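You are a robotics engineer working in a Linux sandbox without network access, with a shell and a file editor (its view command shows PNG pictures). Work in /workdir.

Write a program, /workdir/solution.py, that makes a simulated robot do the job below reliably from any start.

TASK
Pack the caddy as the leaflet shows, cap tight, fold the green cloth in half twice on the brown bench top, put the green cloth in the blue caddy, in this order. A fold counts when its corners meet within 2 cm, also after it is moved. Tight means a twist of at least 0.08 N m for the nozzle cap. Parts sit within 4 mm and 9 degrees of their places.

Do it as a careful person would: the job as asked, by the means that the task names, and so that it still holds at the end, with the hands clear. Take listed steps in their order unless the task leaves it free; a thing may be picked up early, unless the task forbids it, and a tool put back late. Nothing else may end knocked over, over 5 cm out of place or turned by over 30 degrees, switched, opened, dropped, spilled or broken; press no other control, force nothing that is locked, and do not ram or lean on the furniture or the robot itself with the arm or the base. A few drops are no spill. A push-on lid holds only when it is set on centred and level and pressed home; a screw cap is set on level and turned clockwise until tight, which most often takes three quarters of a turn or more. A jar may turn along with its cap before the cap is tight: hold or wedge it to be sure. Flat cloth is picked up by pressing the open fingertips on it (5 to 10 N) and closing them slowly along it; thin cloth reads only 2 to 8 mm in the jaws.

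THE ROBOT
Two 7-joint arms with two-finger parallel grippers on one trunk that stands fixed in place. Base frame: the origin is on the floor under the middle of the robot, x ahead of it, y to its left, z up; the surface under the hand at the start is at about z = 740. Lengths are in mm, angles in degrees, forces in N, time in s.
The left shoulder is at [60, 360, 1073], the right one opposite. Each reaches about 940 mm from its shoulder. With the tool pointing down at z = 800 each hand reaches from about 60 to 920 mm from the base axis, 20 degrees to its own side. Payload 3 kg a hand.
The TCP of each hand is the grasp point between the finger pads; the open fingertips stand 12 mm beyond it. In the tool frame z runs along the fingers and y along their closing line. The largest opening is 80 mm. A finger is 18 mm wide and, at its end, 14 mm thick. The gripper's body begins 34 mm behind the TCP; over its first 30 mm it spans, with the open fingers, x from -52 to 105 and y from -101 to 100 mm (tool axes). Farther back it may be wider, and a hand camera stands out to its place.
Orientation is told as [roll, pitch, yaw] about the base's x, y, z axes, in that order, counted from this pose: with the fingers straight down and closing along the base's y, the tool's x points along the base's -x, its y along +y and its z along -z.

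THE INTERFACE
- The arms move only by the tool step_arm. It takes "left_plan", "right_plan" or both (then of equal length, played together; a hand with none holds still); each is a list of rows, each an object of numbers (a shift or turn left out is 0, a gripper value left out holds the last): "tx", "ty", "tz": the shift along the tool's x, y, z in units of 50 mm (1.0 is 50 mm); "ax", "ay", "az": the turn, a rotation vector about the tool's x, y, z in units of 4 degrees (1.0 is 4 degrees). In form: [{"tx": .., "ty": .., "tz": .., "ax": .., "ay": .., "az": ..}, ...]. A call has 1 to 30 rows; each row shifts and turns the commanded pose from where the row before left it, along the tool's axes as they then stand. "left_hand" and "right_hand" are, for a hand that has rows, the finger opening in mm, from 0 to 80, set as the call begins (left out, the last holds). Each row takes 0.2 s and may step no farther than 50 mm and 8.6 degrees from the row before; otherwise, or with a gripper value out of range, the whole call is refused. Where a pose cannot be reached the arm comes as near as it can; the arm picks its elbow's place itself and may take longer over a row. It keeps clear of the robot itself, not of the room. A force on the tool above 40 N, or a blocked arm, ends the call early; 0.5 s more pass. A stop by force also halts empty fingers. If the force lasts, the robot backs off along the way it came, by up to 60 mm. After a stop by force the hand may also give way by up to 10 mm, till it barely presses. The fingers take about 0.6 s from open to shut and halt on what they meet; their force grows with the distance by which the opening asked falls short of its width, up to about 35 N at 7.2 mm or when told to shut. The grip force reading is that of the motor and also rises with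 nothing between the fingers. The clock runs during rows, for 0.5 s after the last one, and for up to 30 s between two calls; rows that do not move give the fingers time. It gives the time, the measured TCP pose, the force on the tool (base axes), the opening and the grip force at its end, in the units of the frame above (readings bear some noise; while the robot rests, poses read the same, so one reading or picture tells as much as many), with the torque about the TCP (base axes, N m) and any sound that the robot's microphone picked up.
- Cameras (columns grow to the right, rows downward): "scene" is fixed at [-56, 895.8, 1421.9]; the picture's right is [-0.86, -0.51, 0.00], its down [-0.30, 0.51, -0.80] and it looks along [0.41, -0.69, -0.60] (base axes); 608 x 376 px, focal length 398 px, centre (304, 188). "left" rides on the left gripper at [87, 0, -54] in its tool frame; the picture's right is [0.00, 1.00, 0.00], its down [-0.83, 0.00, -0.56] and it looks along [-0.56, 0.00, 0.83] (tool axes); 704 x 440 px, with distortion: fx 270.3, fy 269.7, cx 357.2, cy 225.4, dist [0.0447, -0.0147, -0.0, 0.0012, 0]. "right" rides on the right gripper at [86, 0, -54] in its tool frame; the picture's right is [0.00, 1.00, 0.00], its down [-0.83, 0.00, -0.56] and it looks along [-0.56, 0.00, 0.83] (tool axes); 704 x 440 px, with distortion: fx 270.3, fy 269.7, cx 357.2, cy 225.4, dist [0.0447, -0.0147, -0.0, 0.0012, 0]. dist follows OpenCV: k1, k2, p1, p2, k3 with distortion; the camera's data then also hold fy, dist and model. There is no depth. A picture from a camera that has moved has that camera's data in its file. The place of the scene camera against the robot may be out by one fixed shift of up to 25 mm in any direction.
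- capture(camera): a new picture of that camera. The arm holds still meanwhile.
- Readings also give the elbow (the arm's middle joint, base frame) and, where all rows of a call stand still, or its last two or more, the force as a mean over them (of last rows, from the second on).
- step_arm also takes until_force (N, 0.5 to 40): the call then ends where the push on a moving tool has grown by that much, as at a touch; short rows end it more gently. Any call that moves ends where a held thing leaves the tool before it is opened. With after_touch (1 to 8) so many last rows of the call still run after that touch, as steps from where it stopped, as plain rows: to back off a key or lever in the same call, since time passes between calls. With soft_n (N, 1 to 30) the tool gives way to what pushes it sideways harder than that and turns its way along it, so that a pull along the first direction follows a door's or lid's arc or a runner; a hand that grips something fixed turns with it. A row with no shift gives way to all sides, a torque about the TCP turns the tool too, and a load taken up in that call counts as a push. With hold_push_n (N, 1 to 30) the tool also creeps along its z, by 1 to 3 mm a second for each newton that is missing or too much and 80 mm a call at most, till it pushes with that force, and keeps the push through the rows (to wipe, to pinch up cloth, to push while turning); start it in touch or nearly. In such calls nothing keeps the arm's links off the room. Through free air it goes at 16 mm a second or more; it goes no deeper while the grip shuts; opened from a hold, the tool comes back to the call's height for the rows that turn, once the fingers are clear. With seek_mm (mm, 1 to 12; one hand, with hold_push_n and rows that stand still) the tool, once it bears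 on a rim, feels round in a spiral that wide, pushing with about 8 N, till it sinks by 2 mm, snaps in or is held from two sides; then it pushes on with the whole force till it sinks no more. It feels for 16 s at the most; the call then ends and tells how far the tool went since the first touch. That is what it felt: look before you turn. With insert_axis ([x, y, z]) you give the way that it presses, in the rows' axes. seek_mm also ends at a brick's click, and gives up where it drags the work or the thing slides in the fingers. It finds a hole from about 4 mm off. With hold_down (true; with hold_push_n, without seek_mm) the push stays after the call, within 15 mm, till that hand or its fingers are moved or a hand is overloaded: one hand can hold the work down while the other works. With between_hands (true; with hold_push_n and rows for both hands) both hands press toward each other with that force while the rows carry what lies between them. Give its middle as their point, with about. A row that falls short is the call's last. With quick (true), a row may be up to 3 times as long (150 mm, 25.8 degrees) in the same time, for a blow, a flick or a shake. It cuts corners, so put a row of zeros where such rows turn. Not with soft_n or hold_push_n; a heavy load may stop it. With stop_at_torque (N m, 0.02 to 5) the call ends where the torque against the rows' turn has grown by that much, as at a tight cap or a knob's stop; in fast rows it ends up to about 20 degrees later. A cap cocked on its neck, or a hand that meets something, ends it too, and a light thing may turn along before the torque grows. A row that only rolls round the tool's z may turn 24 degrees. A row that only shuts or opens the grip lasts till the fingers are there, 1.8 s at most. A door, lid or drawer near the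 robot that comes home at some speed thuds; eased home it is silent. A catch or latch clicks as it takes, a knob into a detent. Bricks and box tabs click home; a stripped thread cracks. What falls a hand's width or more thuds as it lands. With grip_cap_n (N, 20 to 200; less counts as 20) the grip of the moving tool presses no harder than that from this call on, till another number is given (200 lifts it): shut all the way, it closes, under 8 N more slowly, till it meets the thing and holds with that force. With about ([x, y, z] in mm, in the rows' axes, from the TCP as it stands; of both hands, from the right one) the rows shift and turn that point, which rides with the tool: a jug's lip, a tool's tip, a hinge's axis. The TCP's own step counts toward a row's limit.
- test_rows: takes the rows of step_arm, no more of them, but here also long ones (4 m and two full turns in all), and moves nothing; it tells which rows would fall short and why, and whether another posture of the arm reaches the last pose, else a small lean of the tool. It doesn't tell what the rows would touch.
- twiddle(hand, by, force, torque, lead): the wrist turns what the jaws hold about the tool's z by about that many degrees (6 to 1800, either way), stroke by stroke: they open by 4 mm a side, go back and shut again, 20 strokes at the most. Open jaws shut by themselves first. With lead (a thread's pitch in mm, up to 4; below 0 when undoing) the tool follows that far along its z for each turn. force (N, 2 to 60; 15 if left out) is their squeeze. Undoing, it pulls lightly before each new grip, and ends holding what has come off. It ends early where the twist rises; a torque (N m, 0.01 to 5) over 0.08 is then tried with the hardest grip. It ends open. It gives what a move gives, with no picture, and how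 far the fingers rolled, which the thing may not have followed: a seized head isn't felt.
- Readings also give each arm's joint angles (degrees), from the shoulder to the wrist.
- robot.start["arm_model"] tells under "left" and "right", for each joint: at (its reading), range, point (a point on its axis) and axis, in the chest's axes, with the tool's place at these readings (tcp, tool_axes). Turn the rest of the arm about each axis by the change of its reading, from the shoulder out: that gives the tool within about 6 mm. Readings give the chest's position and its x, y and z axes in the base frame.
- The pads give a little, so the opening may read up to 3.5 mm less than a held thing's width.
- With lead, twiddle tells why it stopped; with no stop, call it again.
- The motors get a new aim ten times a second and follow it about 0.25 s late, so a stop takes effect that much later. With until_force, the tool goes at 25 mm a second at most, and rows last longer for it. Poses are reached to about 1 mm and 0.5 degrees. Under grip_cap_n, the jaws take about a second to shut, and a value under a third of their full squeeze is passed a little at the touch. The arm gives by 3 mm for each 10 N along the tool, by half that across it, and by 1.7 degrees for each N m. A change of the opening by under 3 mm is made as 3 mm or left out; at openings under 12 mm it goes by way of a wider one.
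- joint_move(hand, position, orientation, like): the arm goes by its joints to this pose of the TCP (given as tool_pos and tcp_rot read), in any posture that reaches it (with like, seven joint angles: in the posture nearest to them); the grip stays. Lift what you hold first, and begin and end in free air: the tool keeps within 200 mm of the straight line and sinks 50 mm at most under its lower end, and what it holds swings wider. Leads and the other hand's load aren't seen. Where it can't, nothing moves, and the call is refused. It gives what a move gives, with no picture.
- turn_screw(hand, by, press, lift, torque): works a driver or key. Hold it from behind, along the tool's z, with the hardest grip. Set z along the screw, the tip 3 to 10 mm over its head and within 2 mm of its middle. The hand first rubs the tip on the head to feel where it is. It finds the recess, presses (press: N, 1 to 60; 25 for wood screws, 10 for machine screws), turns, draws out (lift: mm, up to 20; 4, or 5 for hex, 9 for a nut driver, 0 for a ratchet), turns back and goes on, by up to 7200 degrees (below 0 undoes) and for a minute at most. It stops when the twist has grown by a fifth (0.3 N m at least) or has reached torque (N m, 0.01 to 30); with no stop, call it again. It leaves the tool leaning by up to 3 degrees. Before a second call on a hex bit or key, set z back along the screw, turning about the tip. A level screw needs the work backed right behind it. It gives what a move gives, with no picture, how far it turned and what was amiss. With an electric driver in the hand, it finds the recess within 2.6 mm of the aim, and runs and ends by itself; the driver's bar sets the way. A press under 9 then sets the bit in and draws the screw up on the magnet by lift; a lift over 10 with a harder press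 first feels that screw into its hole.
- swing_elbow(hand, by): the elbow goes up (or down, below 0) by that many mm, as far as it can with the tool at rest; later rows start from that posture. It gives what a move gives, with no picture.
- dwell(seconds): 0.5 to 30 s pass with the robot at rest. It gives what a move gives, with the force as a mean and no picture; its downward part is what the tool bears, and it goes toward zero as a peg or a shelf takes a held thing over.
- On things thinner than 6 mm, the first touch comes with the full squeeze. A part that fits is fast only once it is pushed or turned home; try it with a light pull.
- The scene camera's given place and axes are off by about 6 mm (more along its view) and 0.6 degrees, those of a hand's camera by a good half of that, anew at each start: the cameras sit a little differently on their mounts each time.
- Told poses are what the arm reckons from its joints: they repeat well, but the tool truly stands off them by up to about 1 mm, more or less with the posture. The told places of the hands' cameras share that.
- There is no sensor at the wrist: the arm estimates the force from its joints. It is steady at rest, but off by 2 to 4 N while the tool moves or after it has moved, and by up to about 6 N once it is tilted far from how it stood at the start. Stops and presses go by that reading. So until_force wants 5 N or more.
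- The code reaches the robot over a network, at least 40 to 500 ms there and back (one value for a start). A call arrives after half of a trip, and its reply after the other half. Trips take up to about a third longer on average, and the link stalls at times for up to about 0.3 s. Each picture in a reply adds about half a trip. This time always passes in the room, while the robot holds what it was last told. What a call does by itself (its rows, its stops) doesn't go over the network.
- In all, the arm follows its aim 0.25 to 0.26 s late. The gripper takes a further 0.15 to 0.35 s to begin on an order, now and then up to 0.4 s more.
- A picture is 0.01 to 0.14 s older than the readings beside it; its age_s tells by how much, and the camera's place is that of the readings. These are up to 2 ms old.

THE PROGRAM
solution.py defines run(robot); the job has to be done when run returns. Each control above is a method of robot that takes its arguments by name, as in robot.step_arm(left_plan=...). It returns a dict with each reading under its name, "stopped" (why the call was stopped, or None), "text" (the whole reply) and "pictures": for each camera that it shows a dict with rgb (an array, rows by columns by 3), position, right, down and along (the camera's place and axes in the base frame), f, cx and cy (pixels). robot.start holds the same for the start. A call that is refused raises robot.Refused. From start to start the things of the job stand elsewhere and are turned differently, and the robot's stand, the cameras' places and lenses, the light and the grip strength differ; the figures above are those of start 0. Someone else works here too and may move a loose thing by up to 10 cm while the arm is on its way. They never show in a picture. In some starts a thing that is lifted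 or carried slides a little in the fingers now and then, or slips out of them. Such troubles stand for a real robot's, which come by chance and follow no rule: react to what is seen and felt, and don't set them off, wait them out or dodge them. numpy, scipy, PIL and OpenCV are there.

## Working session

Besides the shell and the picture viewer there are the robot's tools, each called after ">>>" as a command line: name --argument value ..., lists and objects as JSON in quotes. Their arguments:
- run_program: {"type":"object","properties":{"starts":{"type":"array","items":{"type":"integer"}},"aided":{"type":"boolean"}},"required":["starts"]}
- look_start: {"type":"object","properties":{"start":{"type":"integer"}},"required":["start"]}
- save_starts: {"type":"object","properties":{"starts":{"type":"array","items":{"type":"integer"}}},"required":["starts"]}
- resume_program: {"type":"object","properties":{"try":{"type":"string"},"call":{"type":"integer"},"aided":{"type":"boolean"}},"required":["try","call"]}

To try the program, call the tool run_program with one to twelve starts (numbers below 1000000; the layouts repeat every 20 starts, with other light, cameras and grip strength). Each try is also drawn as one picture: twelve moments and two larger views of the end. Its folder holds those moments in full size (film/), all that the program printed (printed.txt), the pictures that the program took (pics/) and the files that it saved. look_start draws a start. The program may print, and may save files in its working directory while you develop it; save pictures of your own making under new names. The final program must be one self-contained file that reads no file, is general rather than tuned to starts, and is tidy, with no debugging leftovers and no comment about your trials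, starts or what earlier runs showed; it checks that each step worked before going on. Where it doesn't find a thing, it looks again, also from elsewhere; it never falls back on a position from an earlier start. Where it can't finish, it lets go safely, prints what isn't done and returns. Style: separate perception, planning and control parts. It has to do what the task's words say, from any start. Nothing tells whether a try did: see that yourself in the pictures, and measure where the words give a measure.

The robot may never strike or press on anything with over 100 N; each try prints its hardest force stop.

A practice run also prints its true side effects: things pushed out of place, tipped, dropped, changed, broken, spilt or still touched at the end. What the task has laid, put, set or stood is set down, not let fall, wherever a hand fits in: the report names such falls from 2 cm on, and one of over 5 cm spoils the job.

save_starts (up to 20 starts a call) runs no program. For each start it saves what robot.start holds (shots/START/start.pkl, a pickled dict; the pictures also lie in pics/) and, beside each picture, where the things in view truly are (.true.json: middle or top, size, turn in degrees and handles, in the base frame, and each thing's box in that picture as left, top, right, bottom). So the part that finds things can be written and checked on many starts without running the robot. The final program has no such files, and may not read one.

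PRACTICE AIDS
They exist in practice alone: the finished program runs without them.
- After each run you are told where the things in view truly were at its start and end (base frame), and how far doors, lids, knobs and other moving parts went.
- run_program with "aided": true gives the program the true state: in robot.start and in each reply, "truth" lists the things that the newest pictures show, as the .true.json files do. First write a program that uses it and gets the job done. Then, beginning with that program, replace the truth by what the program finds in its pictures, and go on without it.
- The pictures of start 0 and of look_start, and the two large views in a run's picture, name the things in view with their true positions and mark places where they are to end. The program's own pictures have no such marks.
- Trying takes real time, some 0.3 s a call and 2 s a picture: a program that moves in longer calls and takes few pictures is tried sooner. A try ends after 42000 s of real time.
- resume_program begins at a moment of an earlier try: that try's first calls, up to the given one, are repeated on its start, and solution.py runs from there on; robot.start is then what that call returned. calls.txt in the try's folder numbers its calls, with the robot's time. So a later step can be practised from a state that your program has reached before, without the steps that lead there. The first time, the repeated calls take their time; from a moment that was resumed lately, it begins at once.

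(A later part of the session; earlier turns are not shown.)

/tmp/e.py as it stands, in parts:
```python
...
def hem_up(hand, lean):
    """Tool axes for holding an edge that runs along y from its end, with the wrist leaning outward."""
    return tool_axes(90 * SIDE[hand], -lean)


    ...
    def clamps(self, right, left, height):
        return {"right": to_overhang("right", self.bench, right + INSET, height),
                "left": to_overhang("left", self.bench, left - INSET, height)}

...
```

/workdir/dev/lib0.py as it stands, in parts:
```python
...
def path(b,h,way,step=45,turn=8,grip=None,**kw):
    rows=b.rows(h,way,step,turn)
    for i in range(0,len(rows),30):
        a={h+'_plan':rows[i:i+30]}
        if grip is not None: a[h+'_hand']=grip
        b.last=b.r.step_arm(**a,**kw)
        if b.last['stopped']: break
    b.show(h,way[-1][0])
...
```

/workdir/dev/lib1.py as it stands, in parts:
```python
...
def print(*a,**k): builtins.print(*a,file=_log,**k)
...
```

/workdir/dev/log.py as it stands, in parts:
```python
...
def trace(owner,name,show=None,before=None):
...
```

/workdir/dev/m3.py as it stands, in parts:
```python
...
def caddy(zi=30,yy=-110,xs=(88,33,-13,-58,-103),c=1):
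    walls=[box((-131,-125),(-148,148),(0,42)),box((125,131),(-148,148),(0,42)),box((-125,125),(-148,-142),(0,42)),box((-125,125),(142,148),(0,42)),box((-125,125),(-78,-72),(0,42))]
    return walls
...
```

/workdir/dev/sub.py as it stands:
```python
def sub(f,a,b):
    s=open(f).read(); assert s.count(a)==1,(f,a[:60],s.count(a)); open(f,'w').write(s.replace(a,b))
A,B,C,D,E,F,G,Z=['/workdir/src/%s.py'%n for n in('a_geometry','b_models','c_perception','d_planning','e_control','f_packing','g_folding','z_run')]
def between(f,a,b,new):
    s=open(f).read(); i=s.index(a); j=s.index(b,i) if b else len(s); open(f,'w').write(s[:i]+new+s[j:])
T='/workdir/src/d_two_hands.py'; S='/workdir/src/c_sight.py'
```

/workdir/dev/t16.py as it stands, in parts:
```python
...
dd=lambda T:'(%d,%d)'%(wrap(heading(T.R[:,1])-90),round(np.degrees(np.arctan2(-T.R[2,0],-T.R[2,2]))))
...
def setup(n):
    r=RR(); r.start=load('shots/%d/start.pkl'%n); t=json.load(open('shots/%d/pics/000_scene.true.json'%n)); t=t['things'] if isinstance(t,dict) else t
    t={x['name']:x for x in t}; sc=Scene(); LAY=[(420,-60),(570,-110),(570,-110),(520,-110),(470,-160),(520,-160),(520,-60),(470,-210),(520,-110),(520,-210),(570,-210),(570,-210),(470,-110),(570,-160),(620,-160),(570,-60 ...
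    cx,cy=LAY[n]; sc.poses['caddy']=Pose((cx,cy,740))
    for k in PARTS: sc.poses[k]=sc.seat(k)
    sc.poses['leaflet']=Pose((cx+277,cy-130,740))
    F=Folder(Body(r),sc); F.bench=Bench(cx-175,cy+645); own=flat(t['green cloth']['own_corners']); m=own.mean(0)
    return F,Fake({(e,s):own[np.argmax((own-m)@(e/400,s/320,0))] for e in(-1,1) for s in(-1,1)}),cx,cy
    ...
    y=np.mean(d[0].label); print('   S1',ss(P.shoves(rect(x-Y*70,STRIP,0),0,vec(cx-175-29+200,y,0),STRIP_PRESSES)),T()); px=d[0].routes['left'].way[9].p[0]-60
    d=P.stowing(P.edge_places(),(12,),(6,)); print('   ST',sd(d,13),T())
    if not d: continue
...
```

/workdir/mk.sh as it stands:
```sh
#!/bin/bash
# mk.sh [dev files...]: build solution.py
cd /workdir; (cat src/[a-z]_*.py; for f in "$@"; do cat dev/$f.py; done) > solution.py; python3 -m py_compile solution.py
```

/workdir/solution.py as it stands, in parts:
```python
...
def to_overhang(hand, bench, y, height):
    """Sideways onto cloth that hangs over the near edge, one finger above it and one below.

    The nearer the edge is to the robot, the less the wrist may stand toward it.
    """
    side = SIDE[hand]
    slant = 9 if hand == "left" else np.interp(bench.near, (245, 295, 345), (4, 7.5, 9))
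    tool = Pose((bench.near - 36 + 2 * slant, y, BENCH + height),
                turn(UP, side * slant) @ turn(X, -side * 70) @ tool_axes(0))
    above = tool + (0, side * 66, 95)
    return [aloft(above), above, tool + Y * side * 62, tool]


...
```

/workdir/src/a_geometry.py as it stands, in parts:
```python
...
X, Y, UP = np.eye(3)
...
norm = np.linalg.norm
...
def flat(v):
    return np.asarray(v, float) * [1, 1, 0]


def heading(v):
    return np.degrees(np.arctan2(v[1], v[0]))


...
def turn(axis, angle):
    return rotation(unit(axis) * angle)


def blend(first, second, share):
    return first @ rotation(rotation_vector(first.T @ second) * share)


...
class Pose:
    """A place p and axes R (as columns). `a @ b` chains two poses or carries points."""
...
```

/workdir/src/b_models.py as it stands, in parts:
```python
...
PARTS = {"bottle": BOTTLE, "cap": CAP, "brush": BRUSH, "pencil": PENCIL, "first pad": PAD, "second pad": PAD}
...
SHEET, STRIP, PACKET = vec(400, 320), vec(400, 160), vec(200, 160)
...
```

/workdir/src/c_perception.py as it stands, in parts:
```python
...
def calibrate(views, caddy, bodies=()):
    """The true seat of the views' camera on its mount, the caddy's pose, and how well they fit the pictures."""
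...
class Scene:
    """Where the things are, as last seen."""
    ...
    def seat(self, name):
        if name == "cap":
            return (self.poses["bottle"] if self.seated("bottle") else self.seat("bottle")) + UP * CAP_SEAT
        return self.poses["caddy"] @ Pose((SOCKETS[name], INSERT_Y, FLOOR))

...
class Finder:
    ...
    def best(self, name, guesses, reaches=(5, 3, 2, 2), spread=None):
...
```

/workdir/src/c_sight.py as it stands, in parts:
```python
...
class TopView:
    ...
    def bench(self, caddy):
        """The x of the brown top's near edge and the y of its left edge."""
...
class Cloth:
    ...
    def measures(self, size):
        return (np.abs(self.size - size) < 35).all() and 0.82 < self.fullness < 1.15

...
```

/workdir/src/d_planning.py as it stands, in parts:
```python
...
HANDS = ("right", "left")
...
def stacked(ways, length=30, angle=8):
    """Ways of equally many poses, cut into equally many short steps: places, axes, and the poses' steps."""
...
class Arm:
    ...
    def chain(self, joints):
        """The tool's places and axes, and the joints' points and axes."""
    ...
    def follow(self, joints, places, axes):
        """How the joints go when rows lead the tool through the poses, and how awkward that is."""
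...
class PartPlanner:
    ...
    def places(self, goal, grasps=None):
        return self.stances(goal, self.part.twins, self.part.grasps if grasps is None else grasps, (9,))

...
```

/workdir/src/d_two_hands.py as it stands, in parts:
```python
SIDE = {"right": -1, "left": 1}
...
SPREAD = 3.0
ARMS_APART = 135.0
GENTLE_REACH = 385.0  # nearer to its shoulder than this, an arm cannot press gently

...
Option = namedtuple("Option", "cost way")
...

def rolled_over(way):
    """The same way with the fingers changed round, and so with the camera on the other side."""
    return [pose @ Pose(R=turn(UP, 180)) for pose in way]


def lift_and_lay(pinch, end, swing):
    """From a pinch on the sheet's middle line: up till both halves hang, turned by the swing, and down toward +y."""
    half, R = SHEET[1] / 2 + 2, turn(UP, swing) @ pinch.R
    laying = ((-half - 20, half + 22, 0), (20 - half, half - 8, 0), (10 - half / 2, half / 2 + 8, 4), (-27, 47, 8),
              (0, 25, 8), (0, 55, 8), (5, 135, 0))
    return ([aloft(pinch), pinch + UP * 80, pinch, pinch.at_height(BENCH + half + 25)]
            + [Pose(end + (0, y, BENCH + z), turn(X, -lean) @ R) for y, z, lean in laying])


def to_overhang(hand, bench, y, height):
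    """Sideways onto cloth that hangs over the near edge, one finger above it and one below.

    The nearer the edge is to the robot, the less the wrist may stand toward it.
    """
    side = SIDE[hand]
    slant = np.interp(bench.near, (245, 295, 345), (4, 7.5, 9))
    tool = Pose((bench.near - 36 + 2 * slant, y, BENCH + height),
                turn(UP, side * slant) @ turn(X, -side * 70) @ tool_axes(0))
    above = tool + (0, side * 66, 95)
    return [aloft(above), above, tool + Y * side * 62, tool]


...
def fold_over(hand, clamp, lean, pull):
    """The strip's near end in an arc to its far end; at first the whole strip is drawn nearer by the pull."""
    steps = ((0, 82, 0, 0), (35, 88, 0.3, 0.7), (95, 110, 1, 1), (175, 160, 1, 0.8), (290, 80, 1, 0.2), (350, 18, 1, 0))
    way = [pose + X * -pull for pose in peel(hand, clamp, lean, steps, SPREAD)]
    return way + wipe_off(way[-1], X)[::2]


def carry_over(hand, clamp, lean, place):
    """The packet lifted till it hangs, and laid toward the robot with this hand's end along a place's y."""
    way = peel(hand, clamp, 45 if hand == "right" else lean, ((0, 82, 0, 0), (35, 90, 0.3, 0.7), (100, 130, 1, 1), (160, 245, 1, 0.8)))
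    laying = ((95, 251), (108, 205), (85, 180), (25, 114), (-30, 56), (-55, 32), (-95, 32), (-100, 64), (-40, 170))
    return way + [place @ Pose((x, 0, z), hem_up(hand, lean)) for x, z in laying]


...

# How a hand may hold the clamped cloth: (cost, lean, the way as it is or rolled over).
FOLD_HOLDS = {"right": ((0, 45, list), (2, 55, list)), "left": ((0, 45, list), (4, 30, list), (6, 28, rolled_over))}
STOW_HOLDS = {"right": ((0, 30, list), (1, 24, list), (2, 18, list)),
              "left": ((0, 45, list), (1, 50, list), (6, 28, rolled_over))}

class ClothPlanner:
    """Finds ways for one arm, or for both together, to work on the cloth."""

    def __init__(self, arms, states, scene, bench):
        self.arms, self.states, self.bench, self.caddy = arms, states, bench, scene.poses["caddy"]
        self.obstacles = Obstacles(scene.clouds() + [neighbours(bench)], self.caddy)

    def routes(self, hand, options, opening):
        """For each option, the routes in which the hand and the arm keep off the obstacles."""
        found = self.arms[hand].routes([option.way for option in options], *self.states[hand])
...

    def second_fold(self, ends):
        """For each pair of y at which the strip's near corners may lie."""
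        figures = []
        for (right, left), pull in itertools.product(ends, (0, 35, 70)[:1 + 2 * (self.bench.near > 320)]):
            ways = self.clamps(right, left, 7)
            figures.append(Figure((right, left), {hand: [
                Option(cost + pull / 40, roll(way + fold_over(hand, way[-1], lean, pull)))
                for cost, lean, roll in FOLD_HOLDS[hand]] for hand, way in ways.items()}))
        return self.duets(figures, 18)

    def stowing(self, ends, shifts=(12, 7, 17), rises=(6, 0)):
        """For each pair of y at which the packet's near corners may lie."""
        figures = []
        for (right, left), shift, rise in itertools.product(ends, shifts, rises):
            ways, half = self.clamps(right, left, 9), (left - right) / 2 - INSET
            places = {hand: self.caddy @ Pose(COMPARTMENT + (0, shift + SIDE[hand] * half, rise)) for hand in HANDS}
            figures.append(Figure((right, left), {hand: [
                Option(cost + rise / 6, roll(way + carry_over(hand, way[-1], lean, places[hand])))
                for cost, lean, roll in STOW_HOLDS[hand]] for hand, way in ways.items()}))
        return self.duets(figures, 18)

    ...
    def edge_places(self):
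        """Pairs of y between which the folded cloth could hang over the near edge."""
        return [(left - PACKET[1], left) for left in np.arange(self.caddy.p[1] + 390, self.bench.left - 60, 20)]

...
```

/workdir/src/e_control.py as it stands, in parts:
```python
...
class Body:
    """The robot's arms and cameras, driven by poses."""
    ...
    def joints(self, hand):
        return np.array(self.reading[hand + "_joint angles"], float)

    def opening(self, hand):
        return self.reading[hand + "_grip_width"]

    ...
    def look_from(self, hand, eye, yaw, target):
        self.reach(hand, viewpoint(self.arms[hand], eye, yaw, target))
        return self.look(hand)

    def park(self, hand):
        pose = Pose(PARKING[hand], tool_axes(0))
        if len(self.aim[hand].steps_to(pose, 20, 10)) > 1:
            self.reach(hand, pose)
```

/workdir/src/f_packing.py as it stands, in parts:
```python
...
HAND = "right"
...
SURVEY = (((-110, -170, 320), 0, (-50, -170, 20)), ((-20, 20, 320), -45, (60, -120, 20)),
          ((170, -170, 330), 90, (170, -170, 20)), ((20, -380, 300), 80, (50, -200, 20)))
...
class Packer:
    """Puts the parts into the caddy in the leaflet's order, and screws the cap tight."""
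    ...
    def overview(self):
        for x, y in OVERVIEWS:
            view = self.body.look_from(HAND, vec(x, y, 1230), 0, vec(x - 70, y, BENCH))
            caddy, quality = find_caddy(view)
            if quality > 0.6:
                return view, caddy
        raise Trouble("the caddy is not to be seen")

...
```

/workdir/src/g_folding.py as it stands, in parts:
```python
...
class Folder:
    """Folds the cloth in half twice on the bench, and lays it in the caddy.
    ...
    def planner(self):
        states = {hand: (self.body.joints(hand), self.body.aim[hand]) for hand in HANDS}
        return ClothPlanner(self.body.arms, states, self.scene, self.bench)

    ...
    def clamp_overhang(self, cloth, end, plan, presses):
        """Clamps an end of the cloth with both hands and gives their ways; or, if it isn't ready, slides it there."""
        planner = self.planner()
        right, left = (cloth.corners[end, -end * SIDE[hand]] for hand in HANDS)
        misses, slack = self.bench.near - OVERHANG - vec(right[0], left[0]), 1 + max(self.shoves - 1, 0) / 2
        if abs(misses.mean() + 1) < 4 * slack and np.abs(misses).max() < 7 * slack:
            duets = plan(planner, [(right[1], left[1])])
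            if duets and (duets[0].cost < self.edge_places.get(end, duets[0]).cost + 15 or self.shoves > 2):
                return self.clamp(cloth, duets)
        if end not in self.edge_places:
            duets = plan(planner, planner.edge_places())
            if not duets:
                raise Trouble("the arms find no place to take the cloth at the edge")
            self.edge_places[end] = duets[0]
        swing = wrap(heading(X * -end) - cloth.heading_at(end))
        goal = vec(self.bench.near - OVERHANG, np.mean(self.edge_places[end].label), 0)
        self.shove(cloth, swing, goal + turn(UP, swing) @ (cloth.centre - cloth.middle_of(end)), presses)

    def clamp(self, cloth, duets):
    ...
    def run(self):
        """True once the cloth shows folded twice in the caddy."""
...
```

```bash
cd /workdir; cat > /tmp/d.py <<'E'
__name__='x'; exec(open('/workdir/dev/t16.py').read())
def peel(hand, clamp, lean, steps, spread=0):
    return [Pose(clamp.p + (x, SIDE[hand] * spread * share, z),
                 turn(UP, EASE * yaw) @ blend(clamp.R, hem_up(hand, lean), share)) for x, z, share, yaw in steps]
for n in (7,0):
    F,c,cx,cy=setup(n); P=F.planner(); print(n,cx,cy)
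    for h,roll,lean in (('left',rolled_over,28),('right',list,45),('right',rolled_over,28)):
      A=P.arms[h]
      for l in (290,330,370,410,450):
        w=P.clamps(l-160,l,7); out=[]; best=None
        for EASE in (-45,-30,-15,0,15,30,45):
            way=roll(w[h]+fold_over(h,w[h][-1],lean,0))
            R=A.routes([way],*P.states[h])[0]; out.append(round(R[0].cost) if R else '-')
            if R and (not best or R[0].cost<best.cost): best=R[0]
        if best:
            pl,ax,m=stacked([best.way]); path,_=A.follow(best.joints[None],pl,ax); q=path[m,0].round().astype(int)
        print('  ',h,roll.__name__,l,out,*(q[[0,3,6,9]] if best else []))
E
OMP_NUM_THREADS=1 python3 /tmp/d.py | tr -s ' '
```

```text
7 470 -210
 left rolled_over 290 ['-', '-', '-', '-', '-', '-', '-']
 left rolled_over 330 ['-', '-', '-', '-', '-', '-', '-']
 left rolled_over 370 ['-', '-', '-', '-', '-', '-', '-']
 left rolled_over 410 ['-', '-', '-', '-', '-', '-', '-']
 left rolled_over 450 ['-', '-', '-', '-', '-', '-', '-']
 right list 290 ['-', '-', '-', 26, 25, 23, 23] [ 41 -9 20 153 145 40 -66] [ 43 40 16 132 155 58 -96] [ 39 29 11 116 58 49 49] [35 57 6 83 73 32 65]
 right list 330 ['-', '-', '-', 38, 32, 30, 30] [ 52 -3 11 146 148 36 -70] [ 55 41 9 126 158 56 -91] [ 45 30 11 115 70 38 54] [39 61 3 75 72 32 71]
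 right list 370 ['-', '-', '-', 58, 39, 36, 36] [ 52 2 13 139 151 34 -72] [ 56 45 10 119 160 52 -91] [ 45 34 13 109 67 36 59] [41 66 4 67 66 31 78]
 right list 410 ['-', '-', '-', '-', 59, 59, '-'] [ 53 8 15 131 154 31 -74] [ 58 48 11 111 161 47 -91] [ 36 41 30 106 65 15 69] [39 74 13 56 49 29 90]
 right list 450 ['-', '-', '-', '-', '-', '-', '-']
 right rolled_over 290 ['-', '-', '-', '-', '-', '-', '-']
 right rolled_over 330 ['-', '-', '-', '-', '-', '-', '-']
 right rolled_over 370 ['-', '-', '-', '-', '-', '-', '-']
 right rolled_over 410 ['-', '-', '-', '-', '-', '-', '-']
 right rolled_over 450 ['-', '-', '-', '-', '-', '-', '-']
0 420 -60
 left rolled_over 290 ['-', '-', '-', '-', '-', '-', '-']
 left rolled_over 330 ['-', '-', '-', '-', '-', '-', '-']
 left rolled_over 370 ['-', '-', '-', '-', '-', '-', '-']
 left rolled_over 410 ['-', '-', '-', '-', '-', '-', '-']
 left rolled_over 450 ['-', '-', '-', '-', '-', '-', '-']
 right list 290 ['-', '-', '-', 35, 29, 27, 27] [ 46 -14 22 157 149 39 -67] [ 46 40 18 136 157 60 -99] [ 33 24 25 128 75 31 48] [30 52 16 94 76 23 58]
 right list 330 ['-', '-', '-', 42, 40, 33, 33] [ 45 -7 25 150 152 37 -70] [ 48 42 19 129 159 56 -99] [ 41 29 17 117 60 43 52] [37 55 11 87 76 24 63]
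 right list 370 ['-', '-', '-', '-', 50, 41, 40] [ 45 -1 26 142 155 34 -74] [ 51 45 19 122 161 52 -99] [ 44 34 17 110 58 42 56] [40 59 11 80 71 23 70]
 right list 410 ['-', '-', '-', '-', 64, 46, 46] [ 53 6 20 135 157 31 -77] [ 58 47 14 114 163 48 -95] [ 51 38 12 103 58 44 59] [46 64 5 71 70 26 77]
 right list 450 ['-', '-', '-', '-', '-', '-', '-']
 right rolled_over 290 ['-', '-', '-', '-', '-', '-', '-']
 right rolled_over 330 ['-', '-', '-', '-', '-', '-', '-']
 right rolled_over 370 ['-', '-', '-', '-', '-', '-', '-']
 right rolled_over 410 ['-', '-', '-', '-', '-', '-', '-']
 right rolled_over 450 ['-', '-', '-', '-', '-', '-', '-']
```

```bash
cd /workdir; cat > /tmp/d.py <<'E'
__name__='x'; exec(open('/workdir/dev/t16.py').read())
F,c,cx,cy=setup(7); P=F.planner(); h='left'; A=P.arms[h]
for roll,l in ((rolled_over,330),(list,380)):
  w=P.clamps(l-160,l,7); way=roll(w[h]+fold_over(h,w[h][-1],28,0)); R=A.routes([way[:4]],*P.states[h])[0]
  pl,ax,m=stacked([way]); path,_=A.follow(R[0].joints[None],pl,ax)
  for k in range(m[3],m[8],2): print(k,pl[k,0].round(),path[k,0].round(),norm(A.chain(path[k])[0]-pl[k]).round())
E
OMP_NUM_THREADS=1 python3 /tmp/d.py | tr -s ' '
```

```text
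12 [274. 308. 747.] [-65. 39. 28. 161. 60. 47. 85.] 0.0
14 [274. 308. 802.] [-68. 23. 34. 167. 61. 56. 90.] 0.0
16 [283. 308. 830.] [-69. 11. 39. 171. 67. 61. 99.] 0.0
18 [300. 309. 834.] [-66. 4. 43. 172. 77. 60. 113.] 0.0
20 [316. 309. 837.] [-151. -45. 146. 171. 106. 98. 119.] 142.0
22 [329. 310. 842.] [ 56. 99. -16. 174. 164. 158. 119.] 230.0
24 [342. 310. 847.] [132. 99. -60. 174. 164. 179. 119.] 287.0
26 [356. 311. 852.] [ 60. 99. -93. 174. 60. 179. 119.] 168.0
28 [369. 311. 857.] [ 40. 99. -126. 141. 22. 179. 119.] 286.0
30 [409. 311. 882.] [108. 99. -80. 174. 164. 179. -74.] 241.0
32 [449. 311. 907.] [ 35. 99. -129. 123. 164. 179. -93.] 307.0
34 [495. 311. 875.] [ 41. 99. -123. 131. 164. 179. -96.] 308.0
36 [541. 311. 843.] [ 47. 99. -118. 141. 164. 179. -100.] 324.0
12 [274. 358. 747.] [-50. 34. 9. 157. 58. 60. -96.] 0.0
14 [274. 358. 802.] [-51. 20. 10. 163. 56. 66. -90.] 0.0
16 [283. 358. 830.] [-50. 10. 11. 166. 59. 67. -80.] 0.0
18 [300. 359. 834.] [-47. 5. 13. 168. 65. 63. -66.] 0.0
20 [316. 359. 837.] [-43. -1. 16. 170. 71. 57. -50.] 0.0
22 [329. 360. 842.] [-40. -5. 20. 170. 73. 52. -32.] 0.0
24 [342. 360. 847.] [-38. -8. 23. 170. 72. 46. -12.] 0.0
26 [356. 361. 852.] [-37. -9. 27. 168. 65. 42. 10.] 0.0
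28 [369. 361. 857.] [-37. -9. 30. 165. 55. 41. 34.] 0.0
30 [409. 361. 882.] [-38. -8. 31. 159. 49. 44. 41.] 0.0
32 [449. 361. 907.] [-39. -7. 31. 153. 45. 47. 46.] 0.0
34 [495. 361. 875.] [-39. 6. 32. 145. 40. 40. 49.] 0.0
36 [541. 361. 843.] [-37. 18. 30. 137. 33. 36. 54.] 0.0
```

```bash
cd /workdir; cat > /tmp/e.py <<'E'
exec(open('/workdir/dev/sub.py').read())
between(T,'def rolled_over','def lift_and_lay','')
between(T,'\n# How a hand may hold','\nclass ClothPlanner','')
sub(T,'''                Option(cost + pull / 40, roll(way + fold_over(hand, way[-1], lean, pull)))
                for cost, lean, roll in FOLD_HOLDS[hand]]''','''                Option(abs(lean - 45) / 5 + pull / 40, way + fold_over(hand, way[-1], lean, pull))
                for lean in FOLD_LEANS[hand]]''')
sub(T,'''                Option(cost + rise / 6, roll(way + carry_over(hand, way[-1], lean, places[hand])))
                for cost, lean, roll in STOW_HOLDS[hand]]''','''                Option(k + rise / 6, way + carry_over(hand, way[-1], lean, places[hand]))
                for k, lean in enumerate(STOW_LEANS[hand])]''')
sub(T,'45 if hand == "right" else lean, (','45, (')
sub(T,'ARMS_APART = 135.0\n','''FOLD_LEANS = {"right": (45, 57), "left": (45, 34, 25)}
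STOW_LEANS = {"right": (30, 24, 18), "left": (45, 50)}
ARMS_APART = 135.0
''')
sub(T,'self.bench.left - 60, 20)','self.bench.left - 30, 15)')
sub(T,'slant = np.interp','slant = 9 if hand == "left" else np.interp')
sub(G,'duets = plan(planner, planner.edge_places())','duets = plan(planner, planner.edge_places(), roughly=True)')
sub(T,'def second_fold(self, ends):','def second_fold(self, ends, roughly=False):')
sub(T,'def stowing(self, ends, shifts=(12, 7, 17), rises=(6, 0)):','def stowing(self, ends, roughly=False):')
sub(T,'itertools.product(ends, shifts, rises)','itertools.product(ends, (12, 7, 17)[:1 if roughly else 3], (6, 0)[:2 - roughly])')
s=open('/workdir/dev/t16.py').read().replace('P.edge_places(),(12,),(6,)','P.edge_places(),True'); open('/workdir/dev/t16.py','w').write(s)
E
python3 /tmp/e.py; export OMP_NUM_THREADS=1; (timeout 550 python3 dev/t16.py 0 4 > /tmp/o1 2>&1 &  timeout 550 python3 dev/t16.py 7 12 > /tmp/o2 2>&1; wait); cat /tmp/o1 /tmp/o2 | sed 's/F1.*//' | tr -s ' '
cat > dev/xc.py <<'E'

# ---------------- dev: cloth only
def own():
    t=[t for t in SPY.truth or [] if t['name']=='green cloth']
    return np.array(t[0]['own_corners']) if t else None
def spr(c): return round(norm(c[:,None]-c[None],axis=2).max(),1)
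def show_cloth(c,F):
    o=own(); 
    if o is None: return 'size %s'%c.size
    e=[(p-o[norm(flat(o)-p,axis=1).argmin()])[:2].round().astype(int).tolist() for p in c.corners.values() if norm(flat(o)-p,axis=1).min()<30]
    s='size %s full %.2f centre %s head %.1f err %s own %s'%(c.size,c.fullness,c.centre[:2],heading(c.ahead),e,o.round().astype(int).tolist())
    if c.measures(STRIP): s+=' FOLD1 %s'%[(o[i]-o[j])[:2].round().astype(int).tolist() for i in range(4) for j in range(4) if norm(o[i]-o[j])<100 and o[i,2]>o[j,2]]
    if c.measures(PACKET): i=np.argsort(o[:,2]); s+=' SPREAD %s %s'%(spr(o),(o[i]-o[i[0]])[1:].round().astype(int).tolist())
    return s
def sd(d,k): return 'NONE' if not d else 'c%.0f n%d %s '%(d[0].cost,len(d),np.round(d[0].label) if d[0].label else '')+' '.join('%s%.0f%s%s'%(h[0],r.cost,dd(r.way[k]),r.way[k].p.round().astype(int)) for h,r in d[0].routes.items())
trace(Folder,'find_cloth',show_cloth)
trace(Folder,'prepare',lambda r,F:'%s err %s'%(F.bench,np.array(F.bench)-F.scene.poses['caddy'].p[:2]-(-175,645)))
trace(Folder,'far_corners',lambda r,F:'%s own %s'%(r,own().round().astype(int).tolist()))
trace(Folder,'clamp',lambda r,F,c,d:'w %s own %s'%([F.body.opening(h) for h in HANDS],own().round().astype(int).tolist()))
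trace(ClothPlanner,'first_fold',lambda r,*a,**k:sd(r,2)); trace(ClothPlanner,'second_fold',lambda r,*a,**k:sd(r,9)); trace(ClothPlanner,'stowing',lambda r,*a,**k:sd(r,13))
trace(ClothPlanner,'shoves',lambda s,*a:'NONE' if not s else 'c%.0f %s %s->%s to %s %.0f'%(s[0].cost,s[0].hand,dd(s[0].route.way[1]),dd(s[0].route.way[-1]),s[0].after.p.round(),heading(s[0].after.R[:,0])))
trace(Folder,'recover',None,lambda s:log('== RECOVER'))
E
cat > dev/x20.py <<'E'
def _run(robot):
    body,scene=Body(robot),Scene(); P=Packer(body,scene); body.park('left'); view,caddy=P.overview()
    views=[view]+[body.look_from(HAND,caddy.p+e,y,caddy.p+t) for e,y,t in SURVEY[:2]]
    body.mounts[HAND],scene.poses['caddy'],q=calibrate(views,caddy)
    for k in PARTS: scene.poses[k]=scene.seat(k)
    F=Folder(body,scene)
    rec=F.recover
    def stop():
        rec(); G['NT']=G.get('NT',0)+1
        if NT>=2: raise SystemExit
    F.recover=stop
    try: print('RESULT',F.run(),spr(own()))
    except SystemExit: print('gave up')
E
./mk.sh log xc x20; cat dev/lg.sh
```

```text
0 (420, -60) [480. 327. 0.] -7 
 F2 NONE 3s
4 (470, -160) [553. 248. 0.] -8 
 F2 c60 n150 [220. 380.] r37(-89,-45)[624 239 765] l23(90,-34)[627 361 765] 3s
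 S1 c4 right (0,0)->(0,0) to [466. 300. 0.] 0 3s
 ST c54 n76 [265. 425.] r41(-90,-24)[ 415 -171 784] l13(90,-50)[415 -55 784] 7s
 S2 c35 left (-90,0)->(-180,0) to [494. 322. 0.] -90 8s
 ST c53 n86 [265. 425.] r41(-90,-30)[ 415 -166 784] l10(90,-45)[415 -50 784] 9s
7 (470, -210) [562. 164. 0.] 3 
 F2 NONE 3s
12 (470, -110) [533. 329. 0.] -7 
 F2 c54 n150 [225. 385.] r38(-89,-45)[624 244 765] l15(90,-45)[627 366 765] 3s
 S1 c5 right (0,0)->(0,0) to [466. 305. 0.] 0 3s
 ST c57 n78 [270. 430.] r42(-90,-24)[ 415 -121 784] l15(90,-50)[415 -5 784] 7s
 S2 c35 left (-90,0)->(0,0) to [494. 328. 0.] 90 8s
 ST c55 n102 [270. 430.] r42(-90,-30)[ 415 -116 784] l12(90,-45)[415 0 784] 9s
#!/bin/bash
# lg.sh run pattern-from count : compact log
grep -v ' pic v' /workdir/runs/$1/log.txt | egrep -v "${4:-  #.* (reach|enter|withdraw|grip|overview) }" | sed -E 's/\[[0-9.]+s\]//; s/ +/ /g; s/np.float64//g; s/ q\[[-0-9, ]*\]//; s/stopped in row [0-9]* \(right hand\): //; s/\(the readings are from after the stop\); the commanded pose is now the measured one//' | grep -A${3:-30} -m1 -- "$2" | cut -c1-${W:-200}
```

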